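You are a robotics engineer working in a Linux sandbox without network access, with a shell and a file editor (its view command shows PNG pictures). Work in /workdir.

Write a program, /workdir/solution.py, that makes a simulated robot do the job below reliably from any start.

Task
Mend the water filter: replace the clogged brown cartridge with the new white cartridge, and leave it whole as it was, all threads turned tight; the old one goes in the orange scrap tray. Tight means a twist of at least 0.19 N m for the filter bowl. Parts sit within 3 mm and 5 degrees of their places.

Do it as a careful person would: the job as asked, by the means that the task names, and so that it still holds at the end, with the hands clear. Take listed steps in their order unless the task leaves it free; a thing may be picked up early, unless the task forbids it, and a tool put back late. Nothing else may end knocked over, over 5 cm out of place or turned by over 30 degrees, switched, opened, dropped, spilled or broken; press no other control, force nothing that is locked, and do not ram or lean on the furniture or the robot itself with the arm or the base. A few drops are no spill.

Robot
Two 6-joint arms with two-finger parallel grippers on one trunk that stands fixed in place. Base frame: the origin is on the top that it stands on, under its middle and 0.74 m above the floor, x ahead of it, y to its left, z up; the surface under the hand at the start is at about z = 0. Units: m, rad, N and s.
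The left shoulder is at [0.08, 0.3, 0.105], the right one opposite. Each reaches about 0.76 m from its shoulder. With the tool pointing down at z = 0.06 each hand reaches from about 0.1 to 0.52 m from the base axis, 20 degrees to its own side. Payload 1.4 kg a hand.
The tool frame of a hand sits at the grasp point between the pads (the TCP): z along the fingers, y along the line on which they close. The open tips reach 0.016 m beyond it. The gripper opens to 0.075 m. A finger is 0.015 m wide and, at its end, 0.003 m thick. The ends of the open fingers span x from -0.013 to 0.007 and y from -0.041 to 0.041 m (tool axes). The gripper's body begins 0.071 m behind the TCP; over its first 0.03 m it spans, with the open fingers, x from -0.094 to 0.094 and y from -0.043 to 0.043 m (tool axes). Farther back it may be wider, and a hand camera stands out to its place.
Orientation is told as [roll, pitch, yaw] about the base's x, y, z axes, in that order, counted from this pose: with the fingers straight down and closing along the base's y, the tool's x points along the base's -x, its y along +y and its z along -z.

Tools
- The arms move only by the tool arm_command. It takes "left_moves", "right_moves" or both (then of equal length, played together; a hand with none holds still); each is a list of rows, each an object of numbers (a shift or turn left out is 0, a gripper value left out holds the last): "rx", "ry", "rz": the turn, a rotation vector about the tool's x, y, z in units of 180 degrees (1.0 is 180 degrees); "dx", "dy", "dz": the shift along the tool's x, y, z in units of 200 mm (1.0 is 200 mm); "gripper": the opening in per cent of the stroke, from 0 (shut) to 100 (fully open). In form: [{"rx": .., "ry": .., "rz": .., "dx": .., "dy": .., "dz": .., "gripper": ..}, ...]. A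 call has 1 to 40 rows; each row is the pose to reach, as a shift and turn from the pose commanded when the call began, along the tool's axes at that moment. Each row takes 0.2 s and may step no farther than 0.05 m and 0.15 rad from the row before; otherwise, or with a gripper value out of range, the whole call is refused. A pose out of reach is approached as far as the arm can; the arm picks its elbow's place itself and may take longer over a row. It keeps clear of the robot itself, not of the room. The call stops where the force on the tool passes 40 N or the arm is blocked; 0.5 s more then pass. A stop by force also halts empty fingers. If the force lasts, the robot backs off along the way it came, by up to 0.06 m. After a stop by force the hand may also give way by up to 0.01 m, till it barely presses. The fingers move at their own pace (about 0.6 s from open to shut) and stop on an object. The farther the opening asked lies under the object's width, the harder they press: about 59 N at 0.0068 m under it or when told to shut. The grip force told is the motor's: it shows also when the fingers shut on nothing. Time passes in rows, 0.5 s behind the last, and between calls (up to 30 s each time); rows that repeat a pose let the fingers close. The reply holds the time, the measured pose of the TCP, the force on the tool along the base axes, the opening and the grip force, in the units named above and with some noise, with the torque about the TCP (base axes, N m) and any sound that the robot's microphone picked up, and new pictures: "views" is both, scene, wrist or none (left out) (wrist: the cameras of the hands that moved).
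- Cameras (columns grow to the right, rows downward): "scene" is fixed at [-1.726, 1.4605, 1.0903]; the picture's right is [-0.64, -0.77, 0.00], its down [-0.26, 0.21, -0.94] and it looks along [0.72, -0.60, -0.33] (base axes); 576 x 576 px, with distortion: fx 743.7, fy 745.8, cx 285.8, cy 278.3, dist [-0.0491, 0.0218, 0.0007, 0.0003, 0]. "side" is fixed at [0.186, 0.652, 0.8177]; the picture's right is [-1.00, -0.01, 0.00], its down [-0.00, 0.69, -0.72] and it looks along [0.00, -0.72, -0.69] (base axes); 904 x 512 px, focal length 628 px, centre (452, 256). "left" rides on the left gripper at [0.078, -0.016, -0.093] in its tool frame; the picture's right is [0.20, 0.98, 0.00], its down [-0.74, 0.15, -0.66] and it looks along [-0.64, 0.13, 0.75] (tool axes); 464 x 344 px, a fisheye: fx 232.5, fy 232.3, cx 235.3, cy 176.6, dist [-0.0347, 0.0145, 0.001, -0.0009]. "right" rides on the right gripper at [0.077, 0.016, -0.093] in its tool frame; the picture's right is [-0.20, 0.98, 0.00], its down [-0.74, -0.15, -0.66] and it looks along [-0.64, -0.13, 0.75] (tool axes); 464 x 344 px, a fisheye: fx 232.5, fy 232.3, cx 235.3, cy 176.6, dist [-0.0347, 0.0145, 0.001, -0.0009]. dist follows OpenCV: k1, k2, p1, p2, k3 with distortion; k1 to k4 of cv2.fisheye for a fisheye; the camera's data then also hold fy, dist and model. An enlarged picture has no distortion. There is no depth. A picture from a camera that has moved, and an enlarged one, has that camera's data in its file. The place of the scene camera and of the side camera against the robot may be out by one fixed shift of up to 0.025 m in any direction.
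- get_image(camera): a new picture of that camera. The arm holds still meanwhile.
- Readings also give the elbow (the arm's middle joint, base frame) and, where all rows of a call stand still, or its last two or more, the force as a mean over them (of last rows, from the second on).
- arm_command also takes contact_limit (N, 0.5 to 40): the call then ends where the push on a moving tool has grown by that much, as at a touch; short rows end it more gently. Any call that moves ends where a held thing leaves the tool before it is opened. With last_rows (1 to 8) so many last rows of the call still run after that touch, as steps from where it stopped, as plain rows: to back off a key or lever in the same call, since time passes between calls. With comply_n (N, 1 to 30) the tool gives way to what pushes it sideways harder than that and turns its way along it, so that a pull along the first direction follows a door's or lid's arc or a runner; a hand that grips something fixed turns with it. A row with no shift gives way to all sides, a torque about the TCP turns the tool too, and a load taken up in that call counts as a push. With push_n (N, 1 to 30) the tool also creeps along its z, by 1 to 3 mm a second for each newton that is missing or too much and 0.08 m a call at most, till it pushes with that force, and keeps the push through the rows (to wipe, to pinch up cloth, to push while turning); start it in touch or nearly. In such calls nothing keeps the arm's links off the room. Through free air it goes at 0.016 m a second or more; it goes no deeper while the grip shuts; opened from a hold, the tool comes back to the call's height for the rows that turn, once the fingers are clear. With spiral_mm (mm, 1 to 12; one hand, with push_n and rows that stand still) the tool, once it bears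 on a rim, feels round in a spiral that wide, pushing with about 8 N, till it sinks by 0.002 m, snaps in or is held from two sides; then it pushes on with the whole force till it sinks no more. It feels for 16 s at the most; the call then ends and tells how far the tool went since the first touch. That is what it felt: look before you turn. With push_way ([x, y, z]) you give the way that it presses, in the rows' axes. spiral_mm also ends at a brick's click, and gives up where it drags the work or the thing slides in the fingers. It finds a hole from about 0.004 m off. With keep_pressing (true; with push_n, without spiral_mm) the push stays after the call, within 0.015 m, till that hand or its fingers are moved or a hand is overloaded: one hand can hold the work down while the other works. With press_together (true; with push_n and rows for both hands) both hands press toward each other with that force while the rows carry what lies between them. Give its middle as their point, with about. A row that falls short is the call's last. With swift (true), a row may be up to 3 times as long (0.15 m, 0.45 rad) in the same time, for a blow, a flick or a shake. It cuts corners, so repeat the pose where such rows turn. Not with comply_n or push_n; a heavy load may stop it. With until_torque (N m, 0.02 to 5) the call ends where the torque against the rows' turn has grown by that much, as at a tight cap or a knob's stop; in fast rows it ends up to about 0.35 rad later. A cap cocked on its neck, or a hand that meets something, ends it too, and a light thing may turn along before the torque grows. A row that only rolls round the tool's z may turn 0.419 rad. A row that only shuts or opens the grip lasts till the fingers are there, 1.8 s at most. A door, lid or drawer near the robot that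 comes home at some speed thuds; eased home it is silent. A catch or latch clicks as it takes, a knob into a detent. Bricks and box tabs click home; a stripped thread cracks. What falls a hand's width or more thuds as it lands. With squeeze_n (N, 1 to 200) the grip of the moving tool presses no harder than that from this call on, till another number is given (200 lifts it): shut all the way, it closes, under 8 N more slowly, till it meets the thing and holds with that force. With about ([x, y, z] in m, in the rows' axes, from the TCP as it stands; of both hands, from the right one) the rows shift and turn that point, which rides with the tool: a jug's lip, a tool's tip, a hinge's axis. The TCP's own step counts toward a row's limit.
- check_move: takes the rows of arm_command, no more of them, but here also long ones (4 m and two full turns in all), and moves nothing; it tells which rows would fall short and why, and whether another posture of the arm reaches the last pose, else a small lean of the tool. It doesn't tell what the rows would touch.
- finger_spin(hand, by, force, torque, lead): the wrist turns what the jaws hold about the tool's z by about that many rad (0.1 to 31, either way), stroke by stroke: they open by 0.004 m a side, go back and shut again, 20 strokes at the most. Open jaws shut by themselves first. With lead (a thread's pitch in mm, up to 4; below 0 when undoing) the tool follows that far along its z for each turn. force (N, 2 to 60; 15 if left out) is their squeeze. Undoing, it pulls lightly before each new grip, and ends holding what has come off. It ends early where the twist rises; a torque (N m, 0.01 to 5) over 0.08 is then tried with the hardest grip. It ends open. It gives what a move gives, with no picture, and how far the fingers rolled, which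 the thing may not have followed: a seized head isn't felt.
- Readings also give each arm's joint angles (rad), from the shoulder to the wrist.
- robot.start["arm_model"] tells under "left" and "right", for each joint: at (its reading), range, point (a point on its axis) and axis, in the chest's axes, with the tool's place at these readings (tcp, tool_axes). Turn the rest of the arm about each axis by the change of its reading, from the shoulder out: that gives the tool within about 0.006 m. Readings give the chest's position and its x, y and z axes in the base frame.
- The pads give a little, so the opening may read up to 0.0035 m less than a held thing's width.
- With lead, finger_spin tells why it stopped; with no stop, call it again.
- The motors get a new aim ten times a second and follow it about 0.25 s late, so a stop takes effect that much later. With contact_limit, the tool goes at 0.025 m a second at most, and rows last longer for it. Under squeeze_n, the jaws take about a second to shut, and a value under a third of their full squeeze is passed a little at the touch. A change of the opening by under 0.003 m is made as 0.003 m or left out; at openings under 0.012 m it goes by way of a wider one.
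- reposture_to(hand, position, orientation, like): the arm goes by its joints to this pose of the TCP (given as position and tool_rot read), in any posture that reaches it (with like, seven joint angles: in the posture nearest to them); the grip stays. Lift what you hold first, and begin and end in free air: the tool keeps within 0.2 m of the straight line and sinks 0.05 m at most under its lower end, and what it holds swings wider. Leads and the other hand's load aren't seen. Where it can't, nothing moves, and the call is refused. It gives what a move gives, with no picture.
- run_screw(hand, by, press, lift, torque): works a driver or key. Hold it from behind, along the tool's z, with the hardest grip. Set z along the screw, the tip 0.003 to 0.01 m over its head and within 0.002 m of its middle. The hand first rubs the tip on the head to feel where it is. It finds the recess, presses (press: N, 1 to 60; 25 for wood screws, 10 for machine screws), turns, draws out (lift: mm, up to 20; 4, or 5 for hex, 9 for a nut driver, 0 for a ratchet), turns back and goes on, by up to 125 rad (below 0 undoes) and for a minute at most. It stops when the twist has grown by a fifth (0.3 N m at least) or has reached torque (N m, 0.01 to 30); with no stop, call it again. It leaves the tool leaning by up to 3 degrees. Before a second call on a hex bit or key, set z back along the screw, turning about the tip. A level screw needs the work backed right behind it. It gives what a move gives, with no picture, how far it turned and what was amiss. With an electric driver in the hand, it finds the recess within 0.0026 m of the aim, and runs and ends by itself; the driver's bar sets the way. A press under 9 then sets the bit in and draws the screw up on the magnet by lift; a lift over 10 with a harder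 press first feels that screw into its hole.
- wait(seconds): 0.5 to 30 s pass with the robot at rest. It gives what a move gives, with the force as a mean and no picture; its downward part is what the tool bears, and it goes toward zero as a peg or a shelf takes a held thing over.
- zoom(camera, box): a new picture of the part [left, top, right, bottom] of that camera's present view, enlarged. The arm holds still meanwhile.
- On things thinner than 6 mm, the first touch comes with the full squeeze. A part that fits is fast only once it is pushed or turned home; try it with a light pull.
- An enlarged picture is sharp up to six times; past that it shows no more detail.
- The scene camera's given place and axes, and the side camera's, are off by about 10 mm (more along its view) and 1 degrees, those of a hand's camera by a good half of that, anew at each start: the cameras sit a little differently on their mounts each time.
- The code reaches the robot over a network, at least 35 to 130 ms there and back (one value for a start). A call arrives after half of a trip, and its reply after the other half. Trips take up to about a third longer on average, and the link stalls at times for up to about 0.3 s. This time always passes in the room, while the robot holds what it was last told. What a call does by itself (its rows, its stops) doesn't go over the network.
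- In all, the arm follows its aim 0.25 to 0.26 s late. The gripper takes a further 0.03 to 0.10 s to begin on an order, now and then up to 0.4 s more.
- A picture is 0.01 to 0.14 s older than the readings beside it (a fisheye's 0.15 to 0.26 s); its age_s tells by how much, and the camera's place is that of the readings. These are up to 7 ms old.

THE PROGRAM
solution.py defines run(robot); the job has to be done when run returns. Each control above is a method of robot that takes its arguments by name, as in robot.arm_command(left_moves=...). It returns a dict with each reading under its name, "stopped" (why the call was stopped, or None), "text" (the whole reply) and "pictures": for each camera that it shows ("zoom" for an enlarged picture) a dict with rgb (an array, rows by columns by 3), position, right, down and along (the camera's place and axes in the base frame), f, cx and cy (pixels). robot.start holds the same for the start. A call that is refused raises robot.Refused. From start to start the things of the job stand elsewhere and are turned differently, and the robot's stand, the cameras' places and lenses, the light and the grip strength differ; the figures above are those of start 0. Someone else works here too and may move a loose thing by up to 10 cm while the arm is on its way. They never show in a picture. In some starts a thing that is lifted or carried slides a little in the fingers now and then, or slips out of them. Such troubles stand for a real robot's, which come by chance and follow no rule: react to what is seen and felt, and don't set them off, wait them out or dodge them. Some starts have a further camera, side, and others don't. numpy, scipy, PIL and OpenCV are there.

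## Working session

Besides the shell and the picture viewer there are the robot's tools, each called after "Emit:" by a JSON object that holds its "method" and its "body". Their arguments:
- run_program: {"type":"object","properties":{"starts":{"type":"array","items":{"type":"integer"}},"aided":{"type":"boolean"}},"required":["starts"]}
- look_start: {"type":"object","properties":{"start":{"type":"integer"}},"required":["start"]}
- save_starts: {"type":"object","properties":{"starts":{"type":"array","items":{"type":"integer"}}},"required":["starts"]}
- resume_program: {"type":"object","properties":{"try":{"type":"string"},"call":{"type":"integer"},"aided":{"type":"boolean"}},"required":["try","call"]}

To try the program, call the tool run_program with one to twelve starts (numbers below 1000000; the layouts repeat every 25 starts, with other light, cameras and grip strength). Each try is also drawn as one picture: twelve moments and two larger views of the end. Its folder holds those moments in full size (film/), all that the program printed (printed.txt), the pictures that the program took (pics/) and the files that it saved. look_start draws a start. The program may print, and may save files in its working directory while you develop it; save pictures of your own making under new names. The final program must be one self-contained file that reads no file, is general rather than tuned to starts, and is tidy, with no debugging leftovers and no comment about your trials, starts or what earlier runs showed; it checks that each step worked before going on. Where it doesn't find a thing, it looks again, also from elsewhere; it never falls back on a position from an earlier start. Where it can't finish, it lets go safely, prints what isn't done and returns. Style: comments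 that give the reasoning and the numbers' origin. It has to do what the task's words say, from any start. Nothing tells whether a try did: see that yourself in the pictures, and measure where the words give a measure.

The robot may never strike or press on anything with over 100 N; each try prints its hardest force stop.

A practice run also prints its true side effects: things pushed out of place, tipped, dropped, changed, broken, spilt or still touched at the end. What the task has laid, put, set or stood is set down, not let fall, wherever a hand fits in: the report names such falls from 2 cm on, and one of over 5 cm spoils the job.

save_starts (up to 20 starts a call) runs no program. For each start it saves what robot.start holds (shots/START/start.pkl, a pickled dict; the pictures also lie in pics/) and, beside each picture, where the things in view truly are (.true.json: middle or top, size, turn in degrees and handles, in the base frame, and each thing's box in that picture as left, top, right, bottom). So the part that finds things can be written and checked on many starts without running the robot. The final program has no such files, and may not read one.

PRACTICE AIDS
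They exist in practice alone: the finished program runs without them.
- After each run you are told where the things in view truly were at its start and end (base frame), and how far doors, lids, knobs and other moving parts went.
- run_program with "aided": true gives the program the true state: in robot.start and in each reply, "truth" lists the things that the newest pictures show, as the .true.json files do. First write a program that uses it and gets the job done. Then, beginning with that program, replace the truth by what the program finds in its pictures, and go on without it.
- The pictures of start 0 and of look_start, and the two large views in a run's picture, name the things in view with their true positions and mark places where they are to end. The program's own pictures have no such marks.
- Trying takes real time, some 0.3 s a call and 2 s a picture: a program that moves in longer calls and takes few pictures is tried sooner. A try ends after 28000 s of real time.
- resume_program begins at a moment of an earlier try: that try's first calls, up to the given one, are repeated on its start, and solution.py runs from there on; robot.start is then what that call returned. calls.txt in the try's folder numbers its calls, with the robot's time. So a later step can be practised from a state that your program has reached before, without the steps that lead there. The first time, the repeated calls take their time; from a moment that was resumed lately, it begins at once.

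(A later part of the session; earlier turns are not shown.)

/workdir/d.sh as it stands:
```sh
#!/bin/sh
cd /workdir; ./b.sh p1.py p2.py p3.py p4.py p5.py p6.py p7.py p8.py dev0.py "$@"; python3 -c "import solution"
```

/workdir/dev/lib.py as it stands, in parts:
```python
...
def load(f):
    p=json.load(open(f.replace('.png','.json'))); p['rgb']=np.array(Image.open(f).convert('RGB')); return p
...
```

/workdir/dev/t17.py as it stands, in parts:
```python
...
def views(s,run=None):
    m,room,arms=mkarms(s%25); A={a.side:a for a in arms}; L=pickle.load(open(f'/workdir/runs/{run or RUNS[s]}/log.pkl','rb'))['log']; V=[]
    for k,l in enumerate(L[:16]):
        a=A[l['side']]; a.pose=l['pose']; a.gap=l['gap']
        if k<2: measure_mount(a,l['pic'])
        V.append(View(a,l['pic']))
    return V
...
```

```bash
cd /workdir; cat > dev/q40.py <<'E'
import pickle,glob,sys,numpy as np,re
rows=[]
for d in sorted(glob.glob('runs/0[4-9][0-9]_start*')):
    try: V=pickle.load(open(d+'/views.pkl','rb'))
    except Exception: continue
    T=[(x['n'],x['truth']) for x in V if x.get('truth')]
    if not T: continue
    def get(tr):
        c={}
        for t in tr:
            if 'centre' in t: c.setdefault(t['name'][:5],[]).append((np.array(t['centre']),t['tilt']))
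        return c
    base=None
    for n,tr in T:
        c=get(tr)
        if 'filte' in c:
            b=[p for p,_ in c['filte'] if abs(p[2]-.107)<.0015]
            if b: base=b[0]; break
    if base is None: continue
    def stack(tr,low):
        ps=sorted([(t['centre'][2],np.array(t['centre'][:2])-base[:2],t['name'],t['tilt']) for t in tr if 'centre' in t and 'bowl' not in t['name'] and 'leaf' not in t['name'] and np.hypot(*(np.array(t['centre'][:2])-base[:2]))<.01 and t['centre'][2]<.15],key=lambda x:x[0])
        if len(ps)==6 and ps[0][2].startswith(low) and abs(ps[-1][0]-.146)<.0015: return np.array([p[1] for p in ps])*1000
    def bowlz(tr):
        for t in tr:
            if 'bowl' in t['name'] and 'centre' in t and np.hypot(*(np.array(t['centre'][:2])-base[:2]))<.01: return t['centre'][2]
    st=[stack(tr,'clog') for n,tr in T]; st=[s for s in st if s is not None]
    new=[(n,stack(tr,'white'),bowlz(tr)) for n,tr in T]; new=[x for x in new if x[1] is not None]
    if not new or not new[-1][2] or abs(new[-1][2]-.107)>.0015: continue
    pre=[x for x in new if x[2] is None or x[2]>.24]; on=[x for x in new if x[2] and x[2]<.115]
    f=lambda s:' '.join('%2d,%2d'%tuple(np.round(p)) for p in s)
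    m=lambda s:np.hypot(*s.T).max()
    print(d[5:],'start %.1f'%(m(st[0]) if st else -1),'pre %.1f'%(m(pre[-1][1]) if pre else -1),'on %.1f'%m(on[0][1]),'end %.1f'%m(new[-1][1]),'|',f(pre[-1][1]) if pre else '','|',f(new[-1][1]))
    rows.append((m(st[0]) if st else -1,m(pre[-1][1]) if pre else -1,m(on[0][1]),m(new[-1][1])))
rows=np.array(rows)
for k in range(4): print(k,dict(zip(*[x.tolist() for x in np.unique(rows[:,k].round(1),return_counts=True)])))
E
python3 dev/q40.py
```

```text
047_start225 start 0.0 pre 1.4 on 1.0 end 1.0 |  0,-1  0,-1  0,-1 -1,-1  0,-1  0,-1 |  0, 1  0, 1  0, 1  0, 1  0, 0  0, 0
047_start231 start 0.0 pre 1.4 on 1.0 end 1.0 |  0, 0  0,-1  1,-1  1,-1  1,-1  1,-1 | -1, 0  0, 0  0, 0  0, 0  0, 0  0, 0
050_start237 start 0.0 pre 2.0 on 1.0 end 1.0 |  0, 1  0, 0  0, 1  0, 1  0, 2  0, 2 | -1, 0  0,-1  0,-1  0,-1  0,-1  0,-1
050_start241 start 0.0 pre 1.4 on 1.4 end 1.4 |  1, 0  0, 0  1,-1  1,-1  0,-1  0,-1 |  1, 0  0, 0  1,-1  1,-1  0, 0  0, 0
050_start242 start 0.0 pre 1.4 on 1.4 end 1.4 | -1, 0  0,-1 -1,-1 -1,-1  0,-1  0,-1 |  0, 0  1,-1  1, 0  1, 0  1, 0  1, 0
050_start243 start 0.0 pre 2.0 on 1.0 end 1.0 |  0,-1  0,-1  0,-2  0,-2 -1,-1 -1,-1 |  0, 0 -1, 0 -1, 0 -1, 0 -1, 0 -1, 0
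050_start244 start 2.2 pre 2.2 on 1.0 end 1.0 |  0,-1 -1,-1 -1,-1 -1,-2 -1,-2 -1,-1 |  1, 0  0, 0  0, 0  0, 0  0,-1  0, 0
050_start246 start 0.0 pre 1.4 on 2.2 end 2.2 |  1, 0  1, 1  1, 1  1, 1  1, 1  1, 1 |  0, 0  0, 0  1, 1  1, 1  2, 1  2, 1
050_start248 start 0.0 pre 2.2 on 2.2 end 2.2 |  0, 1 -1, 0 -1, 1 -1, 1 -1, 2 -1, 2 |  0,-1 -1,-1 -1,-2 -1,-2 -1,-1 -1,-1
052_start254 start 0.0 pre 1.4 on 1.0 end 1.0 |  0, 0  0, 0  0, 1  0, 1 -1, 1 -1, 1 |  0, 0  0, 0  0, 1  0, 1  0, 1  0, 1
052_start255 start 0.0 pre 1.0 on 1.4 end 1.4 |  0, 0  1, 0  0, 0  0, 0  0, 1  0, 0 |  0,-1  1,-1  1, 0  1, 0  1, 0  1, 0
052_start257 start 0.0 pre 1.4 on 1.0 end 1.0 |  1, 0  1,-1  0, 0  0, 0  0,-1  0,-1 |  0, 1  0, 0  0, 0  0, 0  0,-1  0,-1
052_start258 start 0.0 pre 1.4 on 1.0 end 1.0 |  1, 0  0, 1  1, 1  1, 1  1, 1  1, 1 |  0,-1  0, 0  0, 0  0, 0  0,-1  0,-1
054_start261 start 0.0 pre 1.0 on 1.0 end 1.0 |  1, 0  0, 0  0, 1  0, 1  0, 1  0, 1 |  0,-1  0, 0  0,-1  0,-1 -1, 0 -1, 0
054_start262 start 0.0 pre 1.4 on 1.4 end 1.4 |  0, 1  0, 0  1, 1  1, 0  0, 1  0, 1 | -1,-1  0,-1  0,-1  0,-1 -1,-1 -1,-1
054_start263 start 0.0 pre 1.0 on 1.4 end 1.4 |  0,-1  0,-1  0,-1  0,-1  0,-1  0,-1 |  0, 1 -1, 1 -1, 1 -1, 1 -1, 0 -1, 0
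054_start265 start 0.0 pre 1.0 on 1.4 end 1.4 |  0, 1  1, 0  0, 0  0, 0  0, 1  0, 1 |  1, 0  1,-1  1,-1  1,-1  0,-1  0,-1
054_start277 start 0.0 pre 1.0 on 1.0 end 1.0 |  0, 0  0, 0  0, 0  0, 0 -1, 0 -1, 0 |  0, 0  0, 0  0, 0  0, 0 -1, 0 -1, 0
054_start301 start 0.0 pre 1.4 on 2.2 end 2.2 |  0,-1  0,-1  0,-1  0,-1  0,-1  1,-1 | -1,-1 -1,-1 -1,-2 -1,-2 -1,-2 -1,-2
054_start326 start 0.0 pre 1.0 on 2.2 end 2.2 |  0,-1  0,-1  0,-1  0,-1  0,-1  0,-1 |  0,-1 -1,-1 -1,-1 -1,-1 -2,-1 -2,-1
055_start267 start 0.0 pre 1.4 on 1.4 end 1.4 |  0, 0  0,-1  0,-1  0,-1  1,-1  1,-1 |  0, 0  0,-1  0, 0  0, 0  1,-1  1,-1
055_start269 start 2.2 pre 1.4 on 1.4 end 1.4 |  0, 1  0, 0  0, 0  1, 0  1,-1  1, 0 |  0, 0  0,-1  0, 0  1,-1  1,-1  1,-1
055_start274 start 0.0 pre 1.4 on 1.0 end 1.0 |  0, 1  0, 1  1, 1  1, 1  0, 1  0, 1 |  0,-1  0, 0  1, 0  1, 0  1, 0  1, 0
055_start275 start 0.0 pre 1.0 on 1.0 end 1.0 |  0, 0  0, 0  0, 0  0, 0  0,-1  0,-1 |  0, 0  0, 0  0,-1  0,-1  0,-1  0,-1
055_start278 start 2.2 pre 1.0 on 1.0 end 1.0 |  0, 1  0, 0  0, 0  0, 0  0, 0  0, 0 |  0, 1  0, 0  0, 0  0,-1  0,-1  0,-1
055_start280 start 0.0 pre 2.2 on 2.2 end 2.2 |  1, 0  1, 1  1, 0  1, 0  2, 1  2, 1 |  0,-1  1, 0  1,-1  1,-1  2,-1  2,-1
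059_start285 start 0.0 pre 1.4 on 1.4 end 1.4 |  0,-1  0, 0 -1,-1 -1,-1 -1,-1 -1,-1 |  0,-1  0, 0 -1,-1 -1,-1 -1,-1 -1,-1
059_start286 start 0.0 pre 2.2 on 1.0 end 1.0 |  1, 0  0, 1  0, 2  0, 2  1, 2  1, 2 |  0, 0  0, 0 -1, 0 -1, 0 -1, 0 -1, 0
059_start289 start 0.0 pre 1.0 on 1.0 end 1.0 |  0,-1  0,-1  0,-1  0,-1  0, 0  0, 0 |  0, 1  0, 0  0, 0  0, 0  0, 0  0, 0
059_start290 start 0.0 pre 1.4 on 1.0 end 1.0 |  1, 0  0, 0  1, 1  1, 1  1, 1  1, 1 |  1, 0  0, 0  1, 0  1, 0  1, 0  1, 0
059_start291 start 0.0 pre 2.2 on 2.0 end 2.0 |  1, 0  1,-1  2,-1  2,-1  1,-1  1,-1 |  1, 0  1,-1  2, 0  2, 0  1, 0  1, 0
0 {0.0: 28, 2.2: 3}
1 {1.0: 9, 1.4: 15, 2.0: 2, 2.2: 5}
2 {1.0: 16, 1.4: 9, 2.0: 1, 2.2: 5}
3 {1.0: 16, 1.4: 9, 2.0: 1, 2.2: 5}
```

```bash
cd /workdir; cp solution.py final_061.py; ./d.sh x0.py; cat src/x0.py
```

```text
MAX_FAILURES = 3
MAX_STEPS = 34
```

Emit:
{"method": "run_program", "body": {"starts": [340,341,342,343,344,345,346,347,348,349,350,351], "aided": true}}

```text
start 340: the program ran to its end; ended at 984 s after 808 calls; force stops 0; side effects: none; picture: runs/062_start340/film.png
truly, at the start (base frame, m): white cartridge middle [0.022, 0.156, 0.016], turned 152.0 degrees; mesh screen middle [0.165, 0.13, 0.076], turned -90.0 degrees; resin cartridge middle [0.165, 0.13, 0.093], turned -90.0 degrees; mesh screen middle [0.165, 0.13, 0.111], turned -90.0 degrees; carbon cartridge middle [0.165, 0.13, 0.128], turned -90.0 degrees; top strainer middle [0.165, 0.13, 0.146], turned -90.0 degrees; filter bowl middle [0.165, 0.13, 0.107], turned -90.0 degrees; clogged brown cartridge middle [0.165, 0.13, 0.058], turned -90.0 degrees; orange scrap tray top [0.173, -0.121, 0.004], turned 160.0 degrees; filter leaflet middle [0.417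, 0.25, 0.133], turned -97.0 degrees; orange scrap tray middle [0.173, -0.121, 0.014], turned 160.0 degrees
truly, at the end (base frame, m): 
Planning anew: the white cartridge stands 0.018 m from where it was seen.
The filter is whole and tight. The brown cartridge is in the tray.

start 341: the program ran to its end; ended at 1039 s after 900 calls; force stops 0; side effects: none; picture: runs/062_start341/film.png
truly, at the start (base frame, m): white cartridge middle [0.06, -0.147, 0.016], turned -34.0 degrees; mesh screen middle [0.165, -0.07, 0.076], turned -90.0 degrees; resin cartridge middle [0.165, -0.07, 0.093], turned -90.0 degrees; mesh screen middle [0.165, -0.07, 0.111], turned -90.0 degrees; carbon cartridge middle [0.165, -0.07, 0.128], turned -90.0 degrees; top strainer middle [0.165, -0.07, 0.146], turned -90.0 degrees; filter bowl middle [0.165, -0.07, 0.107], turned -90.0 degrees; clogged brown cartridge middle [0.165, -0.07, 0.058], turned -90.0 degrees; orange scrap tray top [0.204, -0.241, 0.004], turned -71.0 degrees; orange scrap tray middle [0.204, -0.241, 0.014], turned -71.0 degrees; filter leaflet middle [0.452, -0.164, 0.133], turned -102.0 degrees
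truly, at the end (base frame, m): 
Planning anew: the white cartridge stands 0.042 m from where it was seen.
Planning anew: the white cartridge stands 0.024 m from where it was seen.
Planning anew: the scrap tray stands 0.025 m from where it was seen.
The filter is whole and tight. The brown cartridge is in the tray.

start 342: the program ran to its end; ended at 1069 s after 890 calls; force stops 0; side effects: none; picture: runs/062_start342/film.png
truly, at the start (base frame, m): white cartridge middle [0.018, -0.152, 0.016], turned 46.0 degrees; mesh screen middle [0.165, -0.07, 0.076], turned -90.0 degrees; resin cartridge middle [0.165, -0.07, 0.093], turned -90.0 degrees; mesh screen middle [0.165, -0.07, 0.111], turned -90.0 degrees; carbon cartridge middle [0.165, -0.07, 0.128], turned -90.0 degrees; top strainer middle [0.165, -0.07, 0.146], turned -90.0 degrees; filter bowl middle [0.165, -0.07, 0.107], turned -90.0 degrees; clogged brown cartridge middle [0.165, -0.07, 0.058], turned -90.0 degrees; orange scrap tray top [0.287, -0.374, 0.004], turned -82.0 degrees; orange scrap tray middle [0.287, -0.374, 0.014], turned -82.0 degrees; filter leaflet middle [0.4, -0.07, 0.133], turned -86.0 degrees
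truly, at the end (base frame, m): white cartridge middle [0.165, -0.069, 0.058], turned 33.0 degrees; mesh screen middle [0.165, -0.07, 0.076], turned -115.0 degrees; resin cartridge middle [0.165, -0.069, 0.093], turned -88.0 degrees; mesh screen middle [0.165, -0.069, 0.111], turned -88.0 degrees; carbon cartridge middle [0.164, -0.069, 0.128], turned -88.0 degrees; top strainer middle [0.164, -0.069, 0.146], turned -88.0 degrees; filter bowl middle [0.165, -0.07, 0.107], turned -55.0 degrees; clogged brown cartridge middle [0.287, -0.373, 0.02], turned -37.0 degrees; orange scrap tray top [0.287, -0.374, 0.004], turned -82.0 degrees; orange scrap tray middle [0.287, -0.374, 0.014], turned -82.0 degrees
Trying again: the brown cartridge slipped out.
The filter is whole and tight. The brown cartridge is in the tray.

start 343: the program ran to its end; ended at 1020 s after 787 calls; force stops 0; side effects: none; picture: runs/062_start343/film.png
truly, at the start (base frame, m): white cartridge middle [0.0, -0.151, 0.016], turned 143.0 degrees; mesh screen middle [0.165, 0.03, 0.076], turned -90.0 degrees; resin cartridge middle [0.165, 0.03, 0.093], turned -90.0 degrees; mesh screen middle [0.165, 0.03, 0.111], turned -90.0 degrees; carbon cartridge middle [0.165, 0.03, 0.128], turned -90.0 degrees; top strainer middle [0.165, 0.03, 0.146], turned -90.0 degrees; filter bowl middle [0.165, 0.03, 0.107], turned -90.0 degrees; clogged brown cartridge middle [0.165, 0.03, 0.058], turned -90.0 degrees; orange scrap tray top [0.259, -0.26, 0.004], turned -57.0 degrees; orange scrap tray middle [0.259, -0.26, 0.014], turned -57.0 degrees; filter leaflet middle [0.424, 0.112, 0.133], turned -74.0 degrees
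truly, at the end (base frame, m): white cartridge middle [0.165, 0.03, 0.058], turned 67.0 degrees; mesh screen middle [0.165, 0.03, 0.076], turned -86.0 degrees; resin cartridge middle [0.165, 0.03, 0.093], turned -95.0 degrees; mesh screen middle [0.165, 0.03, 0.111], turned -95.0 degrees; carbon cartridge middle [0.165, 0.03, 0.128], turned -94.0 degrees; top strainer middle [0.165, 0.03, 0.146], turned -94.0 degrees; filter bowl middle [0.165, 0.03, 0.107], turned 54.0 degrees; clogged brown cartridge middle [0.261, -0.26, 0.02], turned 22.0 degrees; orange scrap tray top [0.259, -0.26, 0.004], turned -57.0 degrees; orange scrap tray middle [0.259, -0.26, 0.014], turned -57.0 degrees; filter leaflet middle [0.424, 0.112, 0.133], turned -74.0 degrees
The filter is whole and tight. The brown cartridge is in the tray.

start 344: the program ran to its end; ended at 1042 s after 894 calls; force stops 0; side effects: none; picture: runs/062_start344/film.png
truly, at the start (base frame, m): white cartridge middle [0.024, 0.098, 0.016], turned 114.0 degrees; mesh screen middle [0.165, 0.23, 0.076], turned -90.0 degrees; resin cartridge middle [0.165, 0.229, 0.093], turned -91.0 degrees; mesh screen middle [0.166, 0.229, 0.111], turned -91.0 degrees; carbon cartridge middle [0.166, 0.228, 0.128], turned -94.0 degrees; top strainer middle [0.166, 0.229, 0.146], turned -93.0 degrees; filter bowl middle [0.165, 0.23, 0.107], turned -87.0 degrees; clogged brown cartridge middle [0.165, 0.23, 0.058], turned -90.0 degrees; orange scrap tray top [0.159, -0.108, 0.004], turned -93.0 degrees; filter leaflet middle [0.393, 0.096, 0.133], turned -103.0 degrees; orange scrap tray middle [0.159, -0.108, 0.014], turned -93.0 degrees
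truly, at the end (base frame, m): white cartridge middle [0.165, 0.231, 0.058], turned -157.0 degrees; mesh screen middle [0.165, 0.23, 0.076], turned -84.0 degrees; resin cartridge middle [0.165, 0.231, 0.093], turned -84.0 degrees; mesh screen middle [0.165, 0.23, 0.111], turned -84.0 degrees; carbon cartridge middle [0.164, 0.231, 0.128], turned -82.0 degrees; top strainer middle [0.164, 0.232, 0.146], turned -82.0 degrees; filter bowl middle [0.165, 0.23, 0.107], turned -40.0 degrees; clogged brown cartridge middle [0.159, -0.105, 0.02], turned 146.0 degrees; orange scrap tray top [0.159, -0.108, 0.004], turned -93.0 degrees; filter leaflet middle [0.393, 0.096, 0.133], turned -103.0 degrees
Trying again: the right hand stays 0.0045 m off its place at the filter.
The filter is whole and tight. The brown cartridge is in the tray.

start 345: the program ran to its end; ended at 1076 s after 946 calls; force stops 0; side effects: none; picture: runs/062_start345/film.png
truly, at the start (base frame, m): white cartridge middle [0.07, 0.098, 0.016], turned -46.0 degrees; mesh screen middle [0.165, 0.23, 0.076], turned -90.0 degrees; resin cartridge middle [0.165, 0.229, 0.093], turned -91.0 degrees; mesh screen middle [0.166, 0.229, 0.111], turned -91.0 degrees; carbon cartridge middle [0.166, 0.228, 0.128], turned -94.0 degrees; top strainer middle [0.166, 0.229, 0.146], turned -93.0 degrees; filter bowl middle [0.165, 0.23, 0.107], turned -87.0 degrees; clogged brown cartridge middle [0.165, 0.23, 0.058], turned -90.0 degrees; orange scrap tray top [0.224, -0.088, 0.004], turned -78.0 degrees; filter leaflet middle [0.408, 0.329, 0.133], turned -88.0 degrees; orange scrap tray middle [0.224, -0.088, 0.014], turned -78.0 degrees
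truly, at the end (base frame, m): white cartridge middle [0.165, 0.229, 0.058], turned 70.0 degrees; mesh screen middle [0.166, 0.229, 0.076], turned -97.0 degrees; resin cartridge middle [0.166, 0.229, 0.093], turned -99.0 degrees; mesh screen middle [0.166, 0.228, 0.111], turned -98.0 degrees; carbon cartridge middle [0.166, 0.228, 0.128], turned -100.0 degrees; top strainer middle [0.166, 0.229, 0.146], turned -99.0 degrees; filter bowl middle [0.165, 0.23, 0.107], turned -41.0 degrees; clogged brown cartridge middle [0.23, -0.085, 0.02], turned 135.0 degrees; orange scrap tray top [0.224, -0.088, 0.004], turned -78.0 degrees; filter leaflet middle [0.408, 0.329, 0.133], turned -88.0 degrees
The filter is whole and tight. The brown cartridge is in the tray.

start 346: the program ran to its end; ended at 979 s after 859 calls; force stops 0; side effects: none; picture: runs/062_start346/film.png
truly, at the start (base frame, m): white cartridge middle [0.003, 0.109, 0.016], turned 177.0 degrees; mesh screen middle [0.165, 0.13, 0.076], turned -90.0 degrees; resin cartridge middle [0.165, 0.13, 0.093], turned -90.0 degrees; mesh screen middle [0.165, 0.13, 0.111], turned -90.0 degrees; carbon cartridge middle [0.165, 0.13, 0.128], turned -90.0 degrees; top strainer middle [0.165, 0.13, 0.146], turned -90.0 degrees; filter bowl middle [0.165, 0.13, 0.107], turned -90.0 degrees; clogged brown cartridge middle [0.165, 0.13, 0.058], turned -90.0 degrees; orange scrap tray top [0.17, -0.137, 0.004], turned -108.0 degrees; filter leaflet middle [0.44, 0.24, 0.133], turned -90.0 degrees; orange scrap tray middle [0.17, -0.137, 0.014], turned -108.0 degrees
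truly, at the end (base frame, m): white cartridge middle [0.165, 0.129, 0.058], turned -130.0 degrees; mesh screen middle [0.165, 0.129, 0.076], turned -90.0 degrees; resin cartridge middle [0.165, 0.128, 0.093], turned -90.0 degrees; mesh screen middle [0.165, 0.128, 0.111], turned -90.0 degrees; carbon cartridge middle [0.165, 0.129, 0.128], turned -91.0 degrees; top strainer middle [0.165, 0.129, 0.146], turned -91.0 degrees; filter bowl middle [0.165, 0.13, 0.107], turned -81.0 degrees; clogged brown cartridge middle [0.17, -0.138, 0.02], turned 76.0 degrees; orange scrap tray top [0.17, -0.137, 0.004], turned -108.0 degrees; filter leaflet middle [0.44, 0.24, 0.133], turned -90.0 degrees
Planning anew: the filter stands 0.026 m from where it was seen.
Planning anew: the filter stands 0.027 m from where it was seen.
The filter is whole and tight. The brown cartridge is in the tray.

start 347: the program ran to its end; ended at 1006 s after 856 calls; force stops 0; side effects: none; picture: runs/062_start347/film.png
truly, at the start (base frame, m): white cartridge middle [0.135, 0.022, 0.016], turned -40.0 degrees; mesh screen middle [0.165, 0.23, 0.076], turned -90.0 degrees; resin cartridge middle [0.165, 0.229, 0.093], turned -91.0 degrees; mesh screen middle [0.166, 0.229, 0.111], turned -91.0 degrees; carbon cartridge middle [0.166, 0.228, 0.128], turned -94.0 degrees; top strainer middle [0.166, 0.229, 0.146], turned -93.0 degrees; filter bowl middle [0.165, 0.23, 0.107], turned -87.0 degrees; clogged brown cartridge middle [0.165, 0.23, 0.058], turned -90.0 degrees; filter leaflet middle [0.429, 0.198, 0.133], turned -99.0 degrees; orange scrap tray middle [0.177, -0.11, 0.014], turned -101.0 degrees
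truly, at the end (base frame, m): white cartridge middle [0.165, 0.229, 0.058], turned -5.0 degrees; mesh screen middle [0.166, 0.229, 0.076], turned -88.0 degrees; resin cartridge middle [0.165, 0.229, 0.093], turned -84.0 degrees; mesh screen middle [0.166, 0.228, 0.111], turned -84.0 degrees; carbon cartridge middle [0.166, 0.227, 0.128], turned -88.0 degrees; top strainer middle [0.166, 0.228, 0.146], turned -87.0 degrees; filter bowl middle [0.165, 0.23, 0.107], turned -107.0 degrees; clogged brown cartridge middle [0.178, -0.11, 0.02], turned 140.0 degrees; orange scrap tray top [0.177, -0.11, 0.004], turned -101.0 degrees; filter leaflet middle [0.429, 0.198, 0.133], turned -99.0 degrees
The filter is whole and tight. The brown cartridge is in the tray.

start 348: the program ran to its end; ended at 936 s after 773 calls; force stops 0; side effects: none; picture: runs/062_start348/film.png
truly, at the start (base frame, m): white cartridge middle [0.093, -0.054, 0.016], turned -71.0 degrees; mesh screen middle [0.165, 0.13, 0.076], turned -90.0 degrees; resin cartridge middle [0.165, 0.13, 0.093], turned -90.0 degrees; mesh screen middle [0.165, 0.13, 0.111], turned -90.0 degrees; carbon cartridge middle [0.165, 0.13, 0.128], turned -90.0 degrees; top strainer middle [0.165, 0.13, 0.146], turned -90.0 degrees; filter bowl middle [0.165, 0.13, 0.107], turned -90.0 degrees; clogged brown cartridge middle [0.165, 0.13, 0.058], turned -90.0 degrees; orange scrap tray top [0.278, -0.145, 0.004], turned -125.0 degrees; filter leaflet middle [0.454, 0.199, 0.133], turned -107.0 degrees; orange scrap tray middle [0.278, -0.145, 0.014], turned -125.0 degrees
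truly, at the end (base frame, m): white cartridge middle [0.165, 0.129, 0.058], turned -131.0 degrees; mesh screen middle [0.165, 0.13, 0.076], turned -99.0 degrees; resin cartridge middle [0.165, 0.129, 0.093], turned -85.0 degrees; mesh screen middle [0.165, 0.129, 0.111], turned -85.0 degrees; carbon cartridge middle [0.165, 0.13, 0.128], turned -84.0 degrees; top strainer middle [0.165, 0.13, 0.147], turned -84.0 degrees; filter bowl middle [0.165, 0.13, 0.107], turned 17.0 degrees; clogged brown cartridge middle [0.281, -0.141, 0.02], turned 68.0 degrees; orange scrap tray top [0.278, -0.145, 0.004], turned -125.0 degrees; filter leaflet middle [0.454, 0.199, 0.133], turned -107.0 degrees; orange scrap tray middle [0.278, -0.145, 0.014], turned -125.0 degrees
The filter is whole and tight. The brown cartridge is in the tray.

start 349: the program ran to its end; ended at 827 s after 679 calls; force stops 0; side effects: none; picture: runs/062_start349/film.png
truly, at the start (base frame, m): white cartridge middle [0.188, -0.045, 0.016], turned 95.0 degrees; mesh screen middle [0.165, 0.13, 0.076], turned -90.0 degrees; resin cartridge middle [0.165, 0.13, 0.093], turned -90.0 degrees; mesh screen middle [0.165, 0.13, 0.111], turned -90.0 degrees; carbon cartridge middle [0.165, 0.13, 0.128], turned -90.0 degrees; top strainer middle [0.165, 0.13, 0.146], turned -90.0 degrees; filter bowl middle [0.165, 0.13, 0.107], turned -90.0 degrees; clogged brown cartridge middle [0.165, 0.13, 0.058], turned -90.0 degrees; orange scrap tray top [0.208, -0.185, 0.004], turned -93.0 degrees; filter leaflet middle [0.482, 0.26, 0.133], turned -85.0 degrees; orange scrap tray middle [0.208, -0.185, 0.014], turned -93.0 degrees
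truly, at the end (base frame, m): white cartridge middle [0.165, 0.129, 0.058], turned 107.0 degrees; mesh screen middle [0.165, 0.13, 0.076], turned -90.0 degrees; resin cartridge middle [0.166, 0.131, 0.093], turned -93.0 degrees; mesh screen middle [0.166, 0.131, 0.111], turned -93.0 degrees; carbon cartridge middle [0.166, 0.131, 0.128], turned -94.0 degrees; top strainer middle [0.166, 0.131, 0.146], turned -94.0 degrees; filter bowl middle [0.165, 0.13, 0.107], turned 17.0 degrees; clogged brown cartridge middle [0.206, -0.187, 0.02], turned 47.0 degrees; orange scrap tray top [0.208, -0.185, 0.004], turned -93.0 degrees; filter leaflet middle [0.482, 0.26, 0.133], turned -85.0 degrees; orange scrap tray middle [0.208, -0.185, 0.014], turned -93.0 degrees
The filter is whole and tight. The brown cartridge is in the tray.

start 350: the program ran to its end; ended at 1110 s after 944 calls; force stops 0; side effects: none; picture: runs/062_start350/film.png
truly, at the start (base frame, m): white cartridge middle [0.204, -0.325, 0.016], turned 175.0 degrees; mesh screen middle [0.165, -0.17, 0.076], turned -90.0 degrees; resin cartridge middle [0.165, -0.17, 0.093], turned -90.0 degrees; mesh screen middle [0.165, -0.17, 0.111], turned -90.0 degrees; carbon cartridge middle [0.165, -0.17, 0.128], turned -90.0 degrees; top strainer middle [0.165, -0.17, 0.146], turned -90.0 degrees; filter bowl middle [0.165, -0.17, 0.107], turned -90.0 degrees; clogged brown cartridge middle [0.165, -0.17, 0.058], turned -90.0 degrees; orange scrap tray top [0.141, -0.47, 0.004], turned -70.0 degrees; filter leaflet middle [0.425, -0.291, 0.133], turned -81.0 degrees; orange scrap tray middle [0.141, -0.47, 0.014], turned -70.0 degrees
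truly, at the end (base frame, m): 
Planning anew: the scrap tray stands 0.027 m from where it was seen.
The filter is whole and tight. The brown cartridge is in the tray.

start 351: the program ran to its end; ended at 994 s after 742 calls; force stops 0; side effects: none; picture: runs/062_start351/film.png
truly, at the start (base frame, m): white cartridge middle [0.218, -0.14, 0.016], turned -98.0 degrees; mesh screen middle [0.4, -0.279, 0.076], turned 135.0 degrees; resin cartridge middle [0.4, -0.279, 0.093], turned 135.0 degrees; mesh screen middle [0.4, -0.279, 0.111], turned 135.0 degrees; carbon cartridge middle [0.4, -0.279, 0.128], turned 135.0 degrees; top strainer middle [0.4, -0.279, 0.146], turned 135.0 degrees; filter bowl middle [0.4, -0.279, 0.107], turned 135.0 degrees; clogged brown cartridge middle [0.4, -0.279, 0.058], turned 135.0 degrees; orange scrap tray top [0.38, -0.028, 0.004], turned -41.0 degrees; filter leaflet middle [0.243, -0.589, 0.133], turned 131.0 degrees; orange scrap tray middle [0.38, -0.028, 0.014], turned -41.0 degrees
truly, at the end (base frame, m): white cartridge middle [-0.089, 0.083, 0.026], turned -133.0 degrees; mesh screen middle [-0.076, 0.071, 0.027], turned 51.0 degrees; resin cartridge middle [0.467, -0.573, 0.016], turned 76.0 degrees; mesh screen middle [0.467, -0.573, 0.034], turned 76.0 degrees; carbon cartridge middle [0.467, -0.574, 0.051], turned 76.0 degrees; top strainer middle [0.467, -0.574, 0.069], turned 76.0 degrees; filter bowl middle [0.549, -0.451, 0.073], turned -107.0 degrees; clogged brown cartridge middle [0.376, -0.031, 0.02], turned 109.0 degrees; orange scrap tray top [0.38, -0.028, 0.004], turned -41.0 degrees; filter leaflet middle [0.243, -0.589, 0.133], turned 131.0 degrees
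Trying again: the white cartridge slipped out.
Trying again: the white cartridge is nowhere to be seen.
Trying again: the white cartridge is nowhere to be seen.
Not done, since the white cartridge is nowhere to be seen: the filter lacks the white cartridge, lower mesh, resin cartridge, upper mesh, carbon cartridge, strainer, bowl.
```

```bash
cd /workdir; grep -nE "STEP|TROUBLE|NOTE|thud" runs/062_start351/dev.txt | cut -c1-220 | tail -22; echo; grep -n "slipped" runs/062_start351/dev.txt; python3 dev/q40.py | grep ^062; grep -E "leant|force" runs/062_*/dev.txt | cut -c1-200 | head
```

```text
19:  41   82.8  STEP ['bas+bro+low+res+upp+car+str+bow', 'whi'] [None, None]
174: 160  265.0  STEP ['bas+bro+low+res+upp+car+str+bow', 'whi'] [None, None]
249: 193  291.0  STEP ['bas+bro+low+res+upp+car+str', 'whi'] [None, 'bow']
282: 210  307.9  STEP ['bas+bro+low+res+upp+car+str', 'whi', 'bow'] [None, None]
315: 228  325.7  STEP ['bas+bro+low', 'whi', 'bow'] [None, 'res+upp+car+str']
352: 255  350.8  STEP ['bas+bro+low', 'whi', 'bow', 'res+upp+car+str'] [None, None]
391: 279  375.6  STEP ['bas+bro+low', 'bow', 'res+upp+car+str'] ['whi', None]
425: 303  400.9  STEP ['bas+bro+low', 'bow', 'res+upp+car+str', 'whi'] [None, None]
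467: 327  428.7  STEP ['bas', 'bow', 'res+upp+car+str', 'whi'] [None, 'bro+low']
500: 350  449.6  STEP ['bas', 'bow', 'res+upp+car+str', 'whi', 'bro+low'] [None, None]
529: 366  473.1  STEP ['bas', 'bow', 'res+upp+car+str', 'whi'] ['bro+low', None]
584: 395  502.8  STEP ['bas', 'bow', 'res+upp+car+str', 'whi'] ['low', 'bro']
617: 415  527.0  STEP ['bas', 'bow', 'res+upp+car+str', 'whi'] ['low', None]
690: 466  572.9  STEP ['bas', 'bow', 'res+upp+car+str', 'whi+low'] [None, None]
712: 481  585.2   NOTE stopped in row 13 (left hand): the held thing left the tool; the commanded pose is now the measured one ['stopped in row 13 (left hand): the held thing left the tool; the commanded pose is now the 
714: 481  585.2   ! TROUBLE the white cartridge slipped out
752: 570  730.1   ! TROUBLE the white cartridge is nowhere to be seen
785: 656  862.1   ! TROUBLE the white cartridge is nowhere to be seen
818: 742  993.9   ! TROUBLE the white cartridge is nowhere to be seen

714: 481  585.2   ! TROUBLE the white cartridge slipped out
062_start342 start 0.0 pre 1.0 on 1.4 end 1.4 |  0, 0  0, 0  0,-1  0,-1  0, 0  0, 0 |  0, 1  0, 0  0, 1  0, 1 -1, 1 -1, 1
062_start343 start 0.0 pre 1.4 on 0.0 end 0.0 |  1,-1  0, 0  0,-1  0,-1  0,-1  0,-1 |  0, 0  0, 0  0, 0  0, 0  0, 0  0, 0
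062_start344 start 2.2 pre 1.4 on 2.2 end 2.2 |  0, 1  0, 0 -1, 1  0, 0 -1, 1 -1, 1 |  0, 1  0, 0  0, 1  0, 0 -1, 1 -1, 2
062_start345 start 2.2 pre 2.0 on 2.2 end 2.2 |  0,-1  1, 0  1, 0  2, 0  1, 0  1, 0 |  0,-1  1,-1  1,-1  1,-2  1,-2  1,-1
062_start346 start 0.0 pre 1.4 on 2.0 end 2.0 |  1, 0  0, 0  1, 0  1, 0  1,-1  1,-1 |  0,-1  0,-1  0,-2  0,-2  0,-1  0,-1
062_start347 start 2.2 pre 1.4 on 3.2 end 3.2 |  0, 1  0, 0  1, 1  1, 0  1, 1  1, 1 |  0,-1  1,-1  0,-1  1,-2  1,-3  1,-2
062_start348 start 0.0 pre 2.0 on 1.0 end 1.0 |  0, 1  0, 1  1, 1  0, 1  0, 2  0, 1 |  0,-1  0, 0  0,-1  0,-1  0, 0  0, 0
062_start349 start 0.0 pre 2.2 on 1.4 end 1.4 |  0, 1  0, 1  1, 2  1, 2  0, 2  0, 2 |  0,-1  0, 0  1, 1  1, 1  1, 1  1, 1
```

```bash
cd /workdir; sed -n 690,720p runs/062_start351/dev.txt | cut -c1-260; echo; grep -n "> stack" runs/062_start347/dev.txt
```

```text
 466  572.9  STEP ['bas', 'bow', 'res+upp+car+str', 'whi+low'] [None, None]
 466  572.9  > take white cartridge whi+low left h0.033/t10 -2.2552
 467  573.8   . l n1 g100 200 p [-91.5 114.4 80.0] aim-p [1.2 1.3 1.8] [0.2 -0.1 -0.5] F [-0.9 -2.3 -0.9] T [-30.0 10.0 30.0] gap 74.9 Y-107/73
 469  574.9   . l n2  p [-96.3 111.7 82.9] aim-p [2.9 0.3 1.2] [0.4 -0.7 -0.1] F [ 2.2  2.3 -1.1] T [0.0 90.0 30.0] gap 74.9 Y-107/73
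 470  574.9   LOOK l whit(-115 95 16 t0) resi(467 -573 16 t0) brow(376 -31 20 t180) mesh(-115 95 34 t0) mesh(467 -573 34 t0) carb(467 -574 51 t0) top (467 -574 69 t0) bowl(549 -451 73 t0 y-107)
 470  574.9   fit 0.75 L0.38 at [-94.8 112.7 1.4] moved [3.4 6.5 1.4] lean [-1.5 -2.1] <- fit_widely
 470  574.9   > close_in left white cartridge   0.0416
 471  576.1    . l n3  p [-91.8 116.0 86.4] aim-p [2.9 -0.3 -0.2] [0.1 -0.5 -0.3] F [ 2.3  2.1 -1.5] T [-20.0 110.0 40.0] gap 74.9 Y-107/73
 472  576.1    LOOK l whit(-115 95 16 t0) resi(467 -573 16 t0) brow(376 -31 20 t180) mesh(-115 95 34 t0) mesh(467 -573 34 t0) carb(467 -574 51 t0) top (467 -574 69 t0) bowl(549 -451 73 t0 y-107)
 472  576.1    fit 0.73 L0.38 at [-93.7 113.6 2.1] moved [1.1 0.9 0.7] lean [-1.5 -2.2] <- follow
 473  577.6    . l n4  p [-93.7 113.8 66.4] aim-p [-0.3 -0.6 -2.6] [0.1 0.4 -0.6] F [0.1 0.9 1.1] T [20.0 -20.0 40.0] gap 74.9 Y-107/73
 474  577.6    LOOK l whit(-115 95 16 t0) resi(467 -573 16 t0) brow(376 -31 20 t180) mesh(-115 95 34 t0) mesh(467 -573 34 t0) carb(467 -574 51 t0) top (467 -574 69 t0) bowl(549 -451 73 t0 y-107)
 474  577.6    fit 0.70 L0.37 at [-95.4 111.0 1.8] moved [-1.7 -2.7 -0.3] lean [-1.4 -2.2] <- follow
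 475  578.6    . l n2  p [-94.9 111.0 64.5] aim-p [-2.0 -2.2 -0.0] [-0.3 0.9 -0.7] F [ 1.1  3.2 -0.3] T [20.0 -60.0 20.0] gap 74.9 Y-107/73
 476  578.6    LOOK l whit(-115 95 16 t0) resi(467 -573 16 t0) brow(376 -31 20 t180) mesh(-115 95 34 t0) mesh(467 -573 34 t0) carb(467 -574 51 t0) top (467 -574 69 t0) bowl(549 -451 73 t0 y-107)
 476  578.6    fit 0.73 L0.37 at [-95.5 110.8 2.3] moved [-0.1 -0.2 0.5] lean [-1.3 -2.4] <- follow
 477  580.1    . l n4  p [-97.0 109.3 45.4] aim-p [-0.9 -1.6 -1.3] [-0.1 0.5 -0.4] F [-0.6  0.3  2.2] T [10.0 -70.0 50.0] gap 74.9 Y-107/73
 478  580.1    LOOK l whit(-115 95 16 t0) resi(467 -573 16 t0) brow(376 -31 20 t180) mesh(-115 95 34 t0) mesh(467 -573 34 t0) carb(467 -574 51 t0) top (467 -574 69 t0) bowl(549 -451 73 t0 y-107)
 478  580.1    fit 0.68 L0.37 at [-95.8 109.7 2.4] moved [-0.3 -1.1 0.1] lean [-1.2 -2.5] <- follow
 479  581.8   . l n1 g0 30 p [-97.2 109.1 44.5] aim-p [-0.7 -1.4 -0.4] [-0.3 0.5 -0.4] F [0.  2.  0.2] T [-30.0 -70.0 70.0] gap 53.6 Y-107/73
 480  581.8   LOOK l whit(-115 95 16 t0) resi(467 -573 16 t0) brow(376 -31 20 t180) mesh(-116 96 34 t0) mesh(467 -573 34 t0) carb(467 -574 51 t0) top (467 -574 69 t0) bowl(549 -451 73 t0 y-107)
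 480  581.8   fit 0.75 L0.30 at [-96.2 110.4 2.5] moved [-0.4 0.8 0.1] lean [-1.2 -2.6] <- follow
 481  585.2   NOTE stopped in row 13 (left hand): the held thing left the tool; the commanded pose is now the measured one ['stopped in row 13 (left hand): the held thing left the tool; the commanded pose is now the measured one']
 481  585.2   . l n13  p [-96.9 108.3 89.6] aim-p [0.0 0.0 0.0] [0.0 0.0 0.0] F [-0.4 -0.6 -3. ] T [-30.0 10.0 20.0] gap 37.2 Y-107/73
 481  585.2   ! TROUBLE the white cartridge slipped out
 481  585.2  > recover
 481  585.2   > lose left
 481  585.2    > withdraw left
 482  586.0     . l n1  p [-97.0 108.3 89.4] aim-p [0.1 0.0 0.2] [-0.0 0.1 -0.0] F [-0.7 -0.8  0.2] T [-10.0 -10.0 0.0] gap 18.2 Y-107/73
 483  587.2     . l n1 g100 200 p [-97.1 108.3 89.3] aim-p [0.2 0.0 0.3] [-0.0 0.1 -0.0] F [-0.4 -0.3  0.2] T [10.0 10.0 0.0] gap 74.9 Y-107/73
 484  589.3     . l n8  p [-91.3 113.7 148.7] aim-p [0.7 1.0 1.8] [0.3 0.2 -0.4] F [ 0.5 -0.2 -2.7] T [-50.0 70.0 10.0] gap 74.9 Y-107/73

639: 455  544.2  > stack left white cartridge -0.6953
718: 507  589.2  > stack left filter -0.1281
793: 543  626.9  > stack right filter 1.5297
888: 587  672.8  > stack right filter 1.5253
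```

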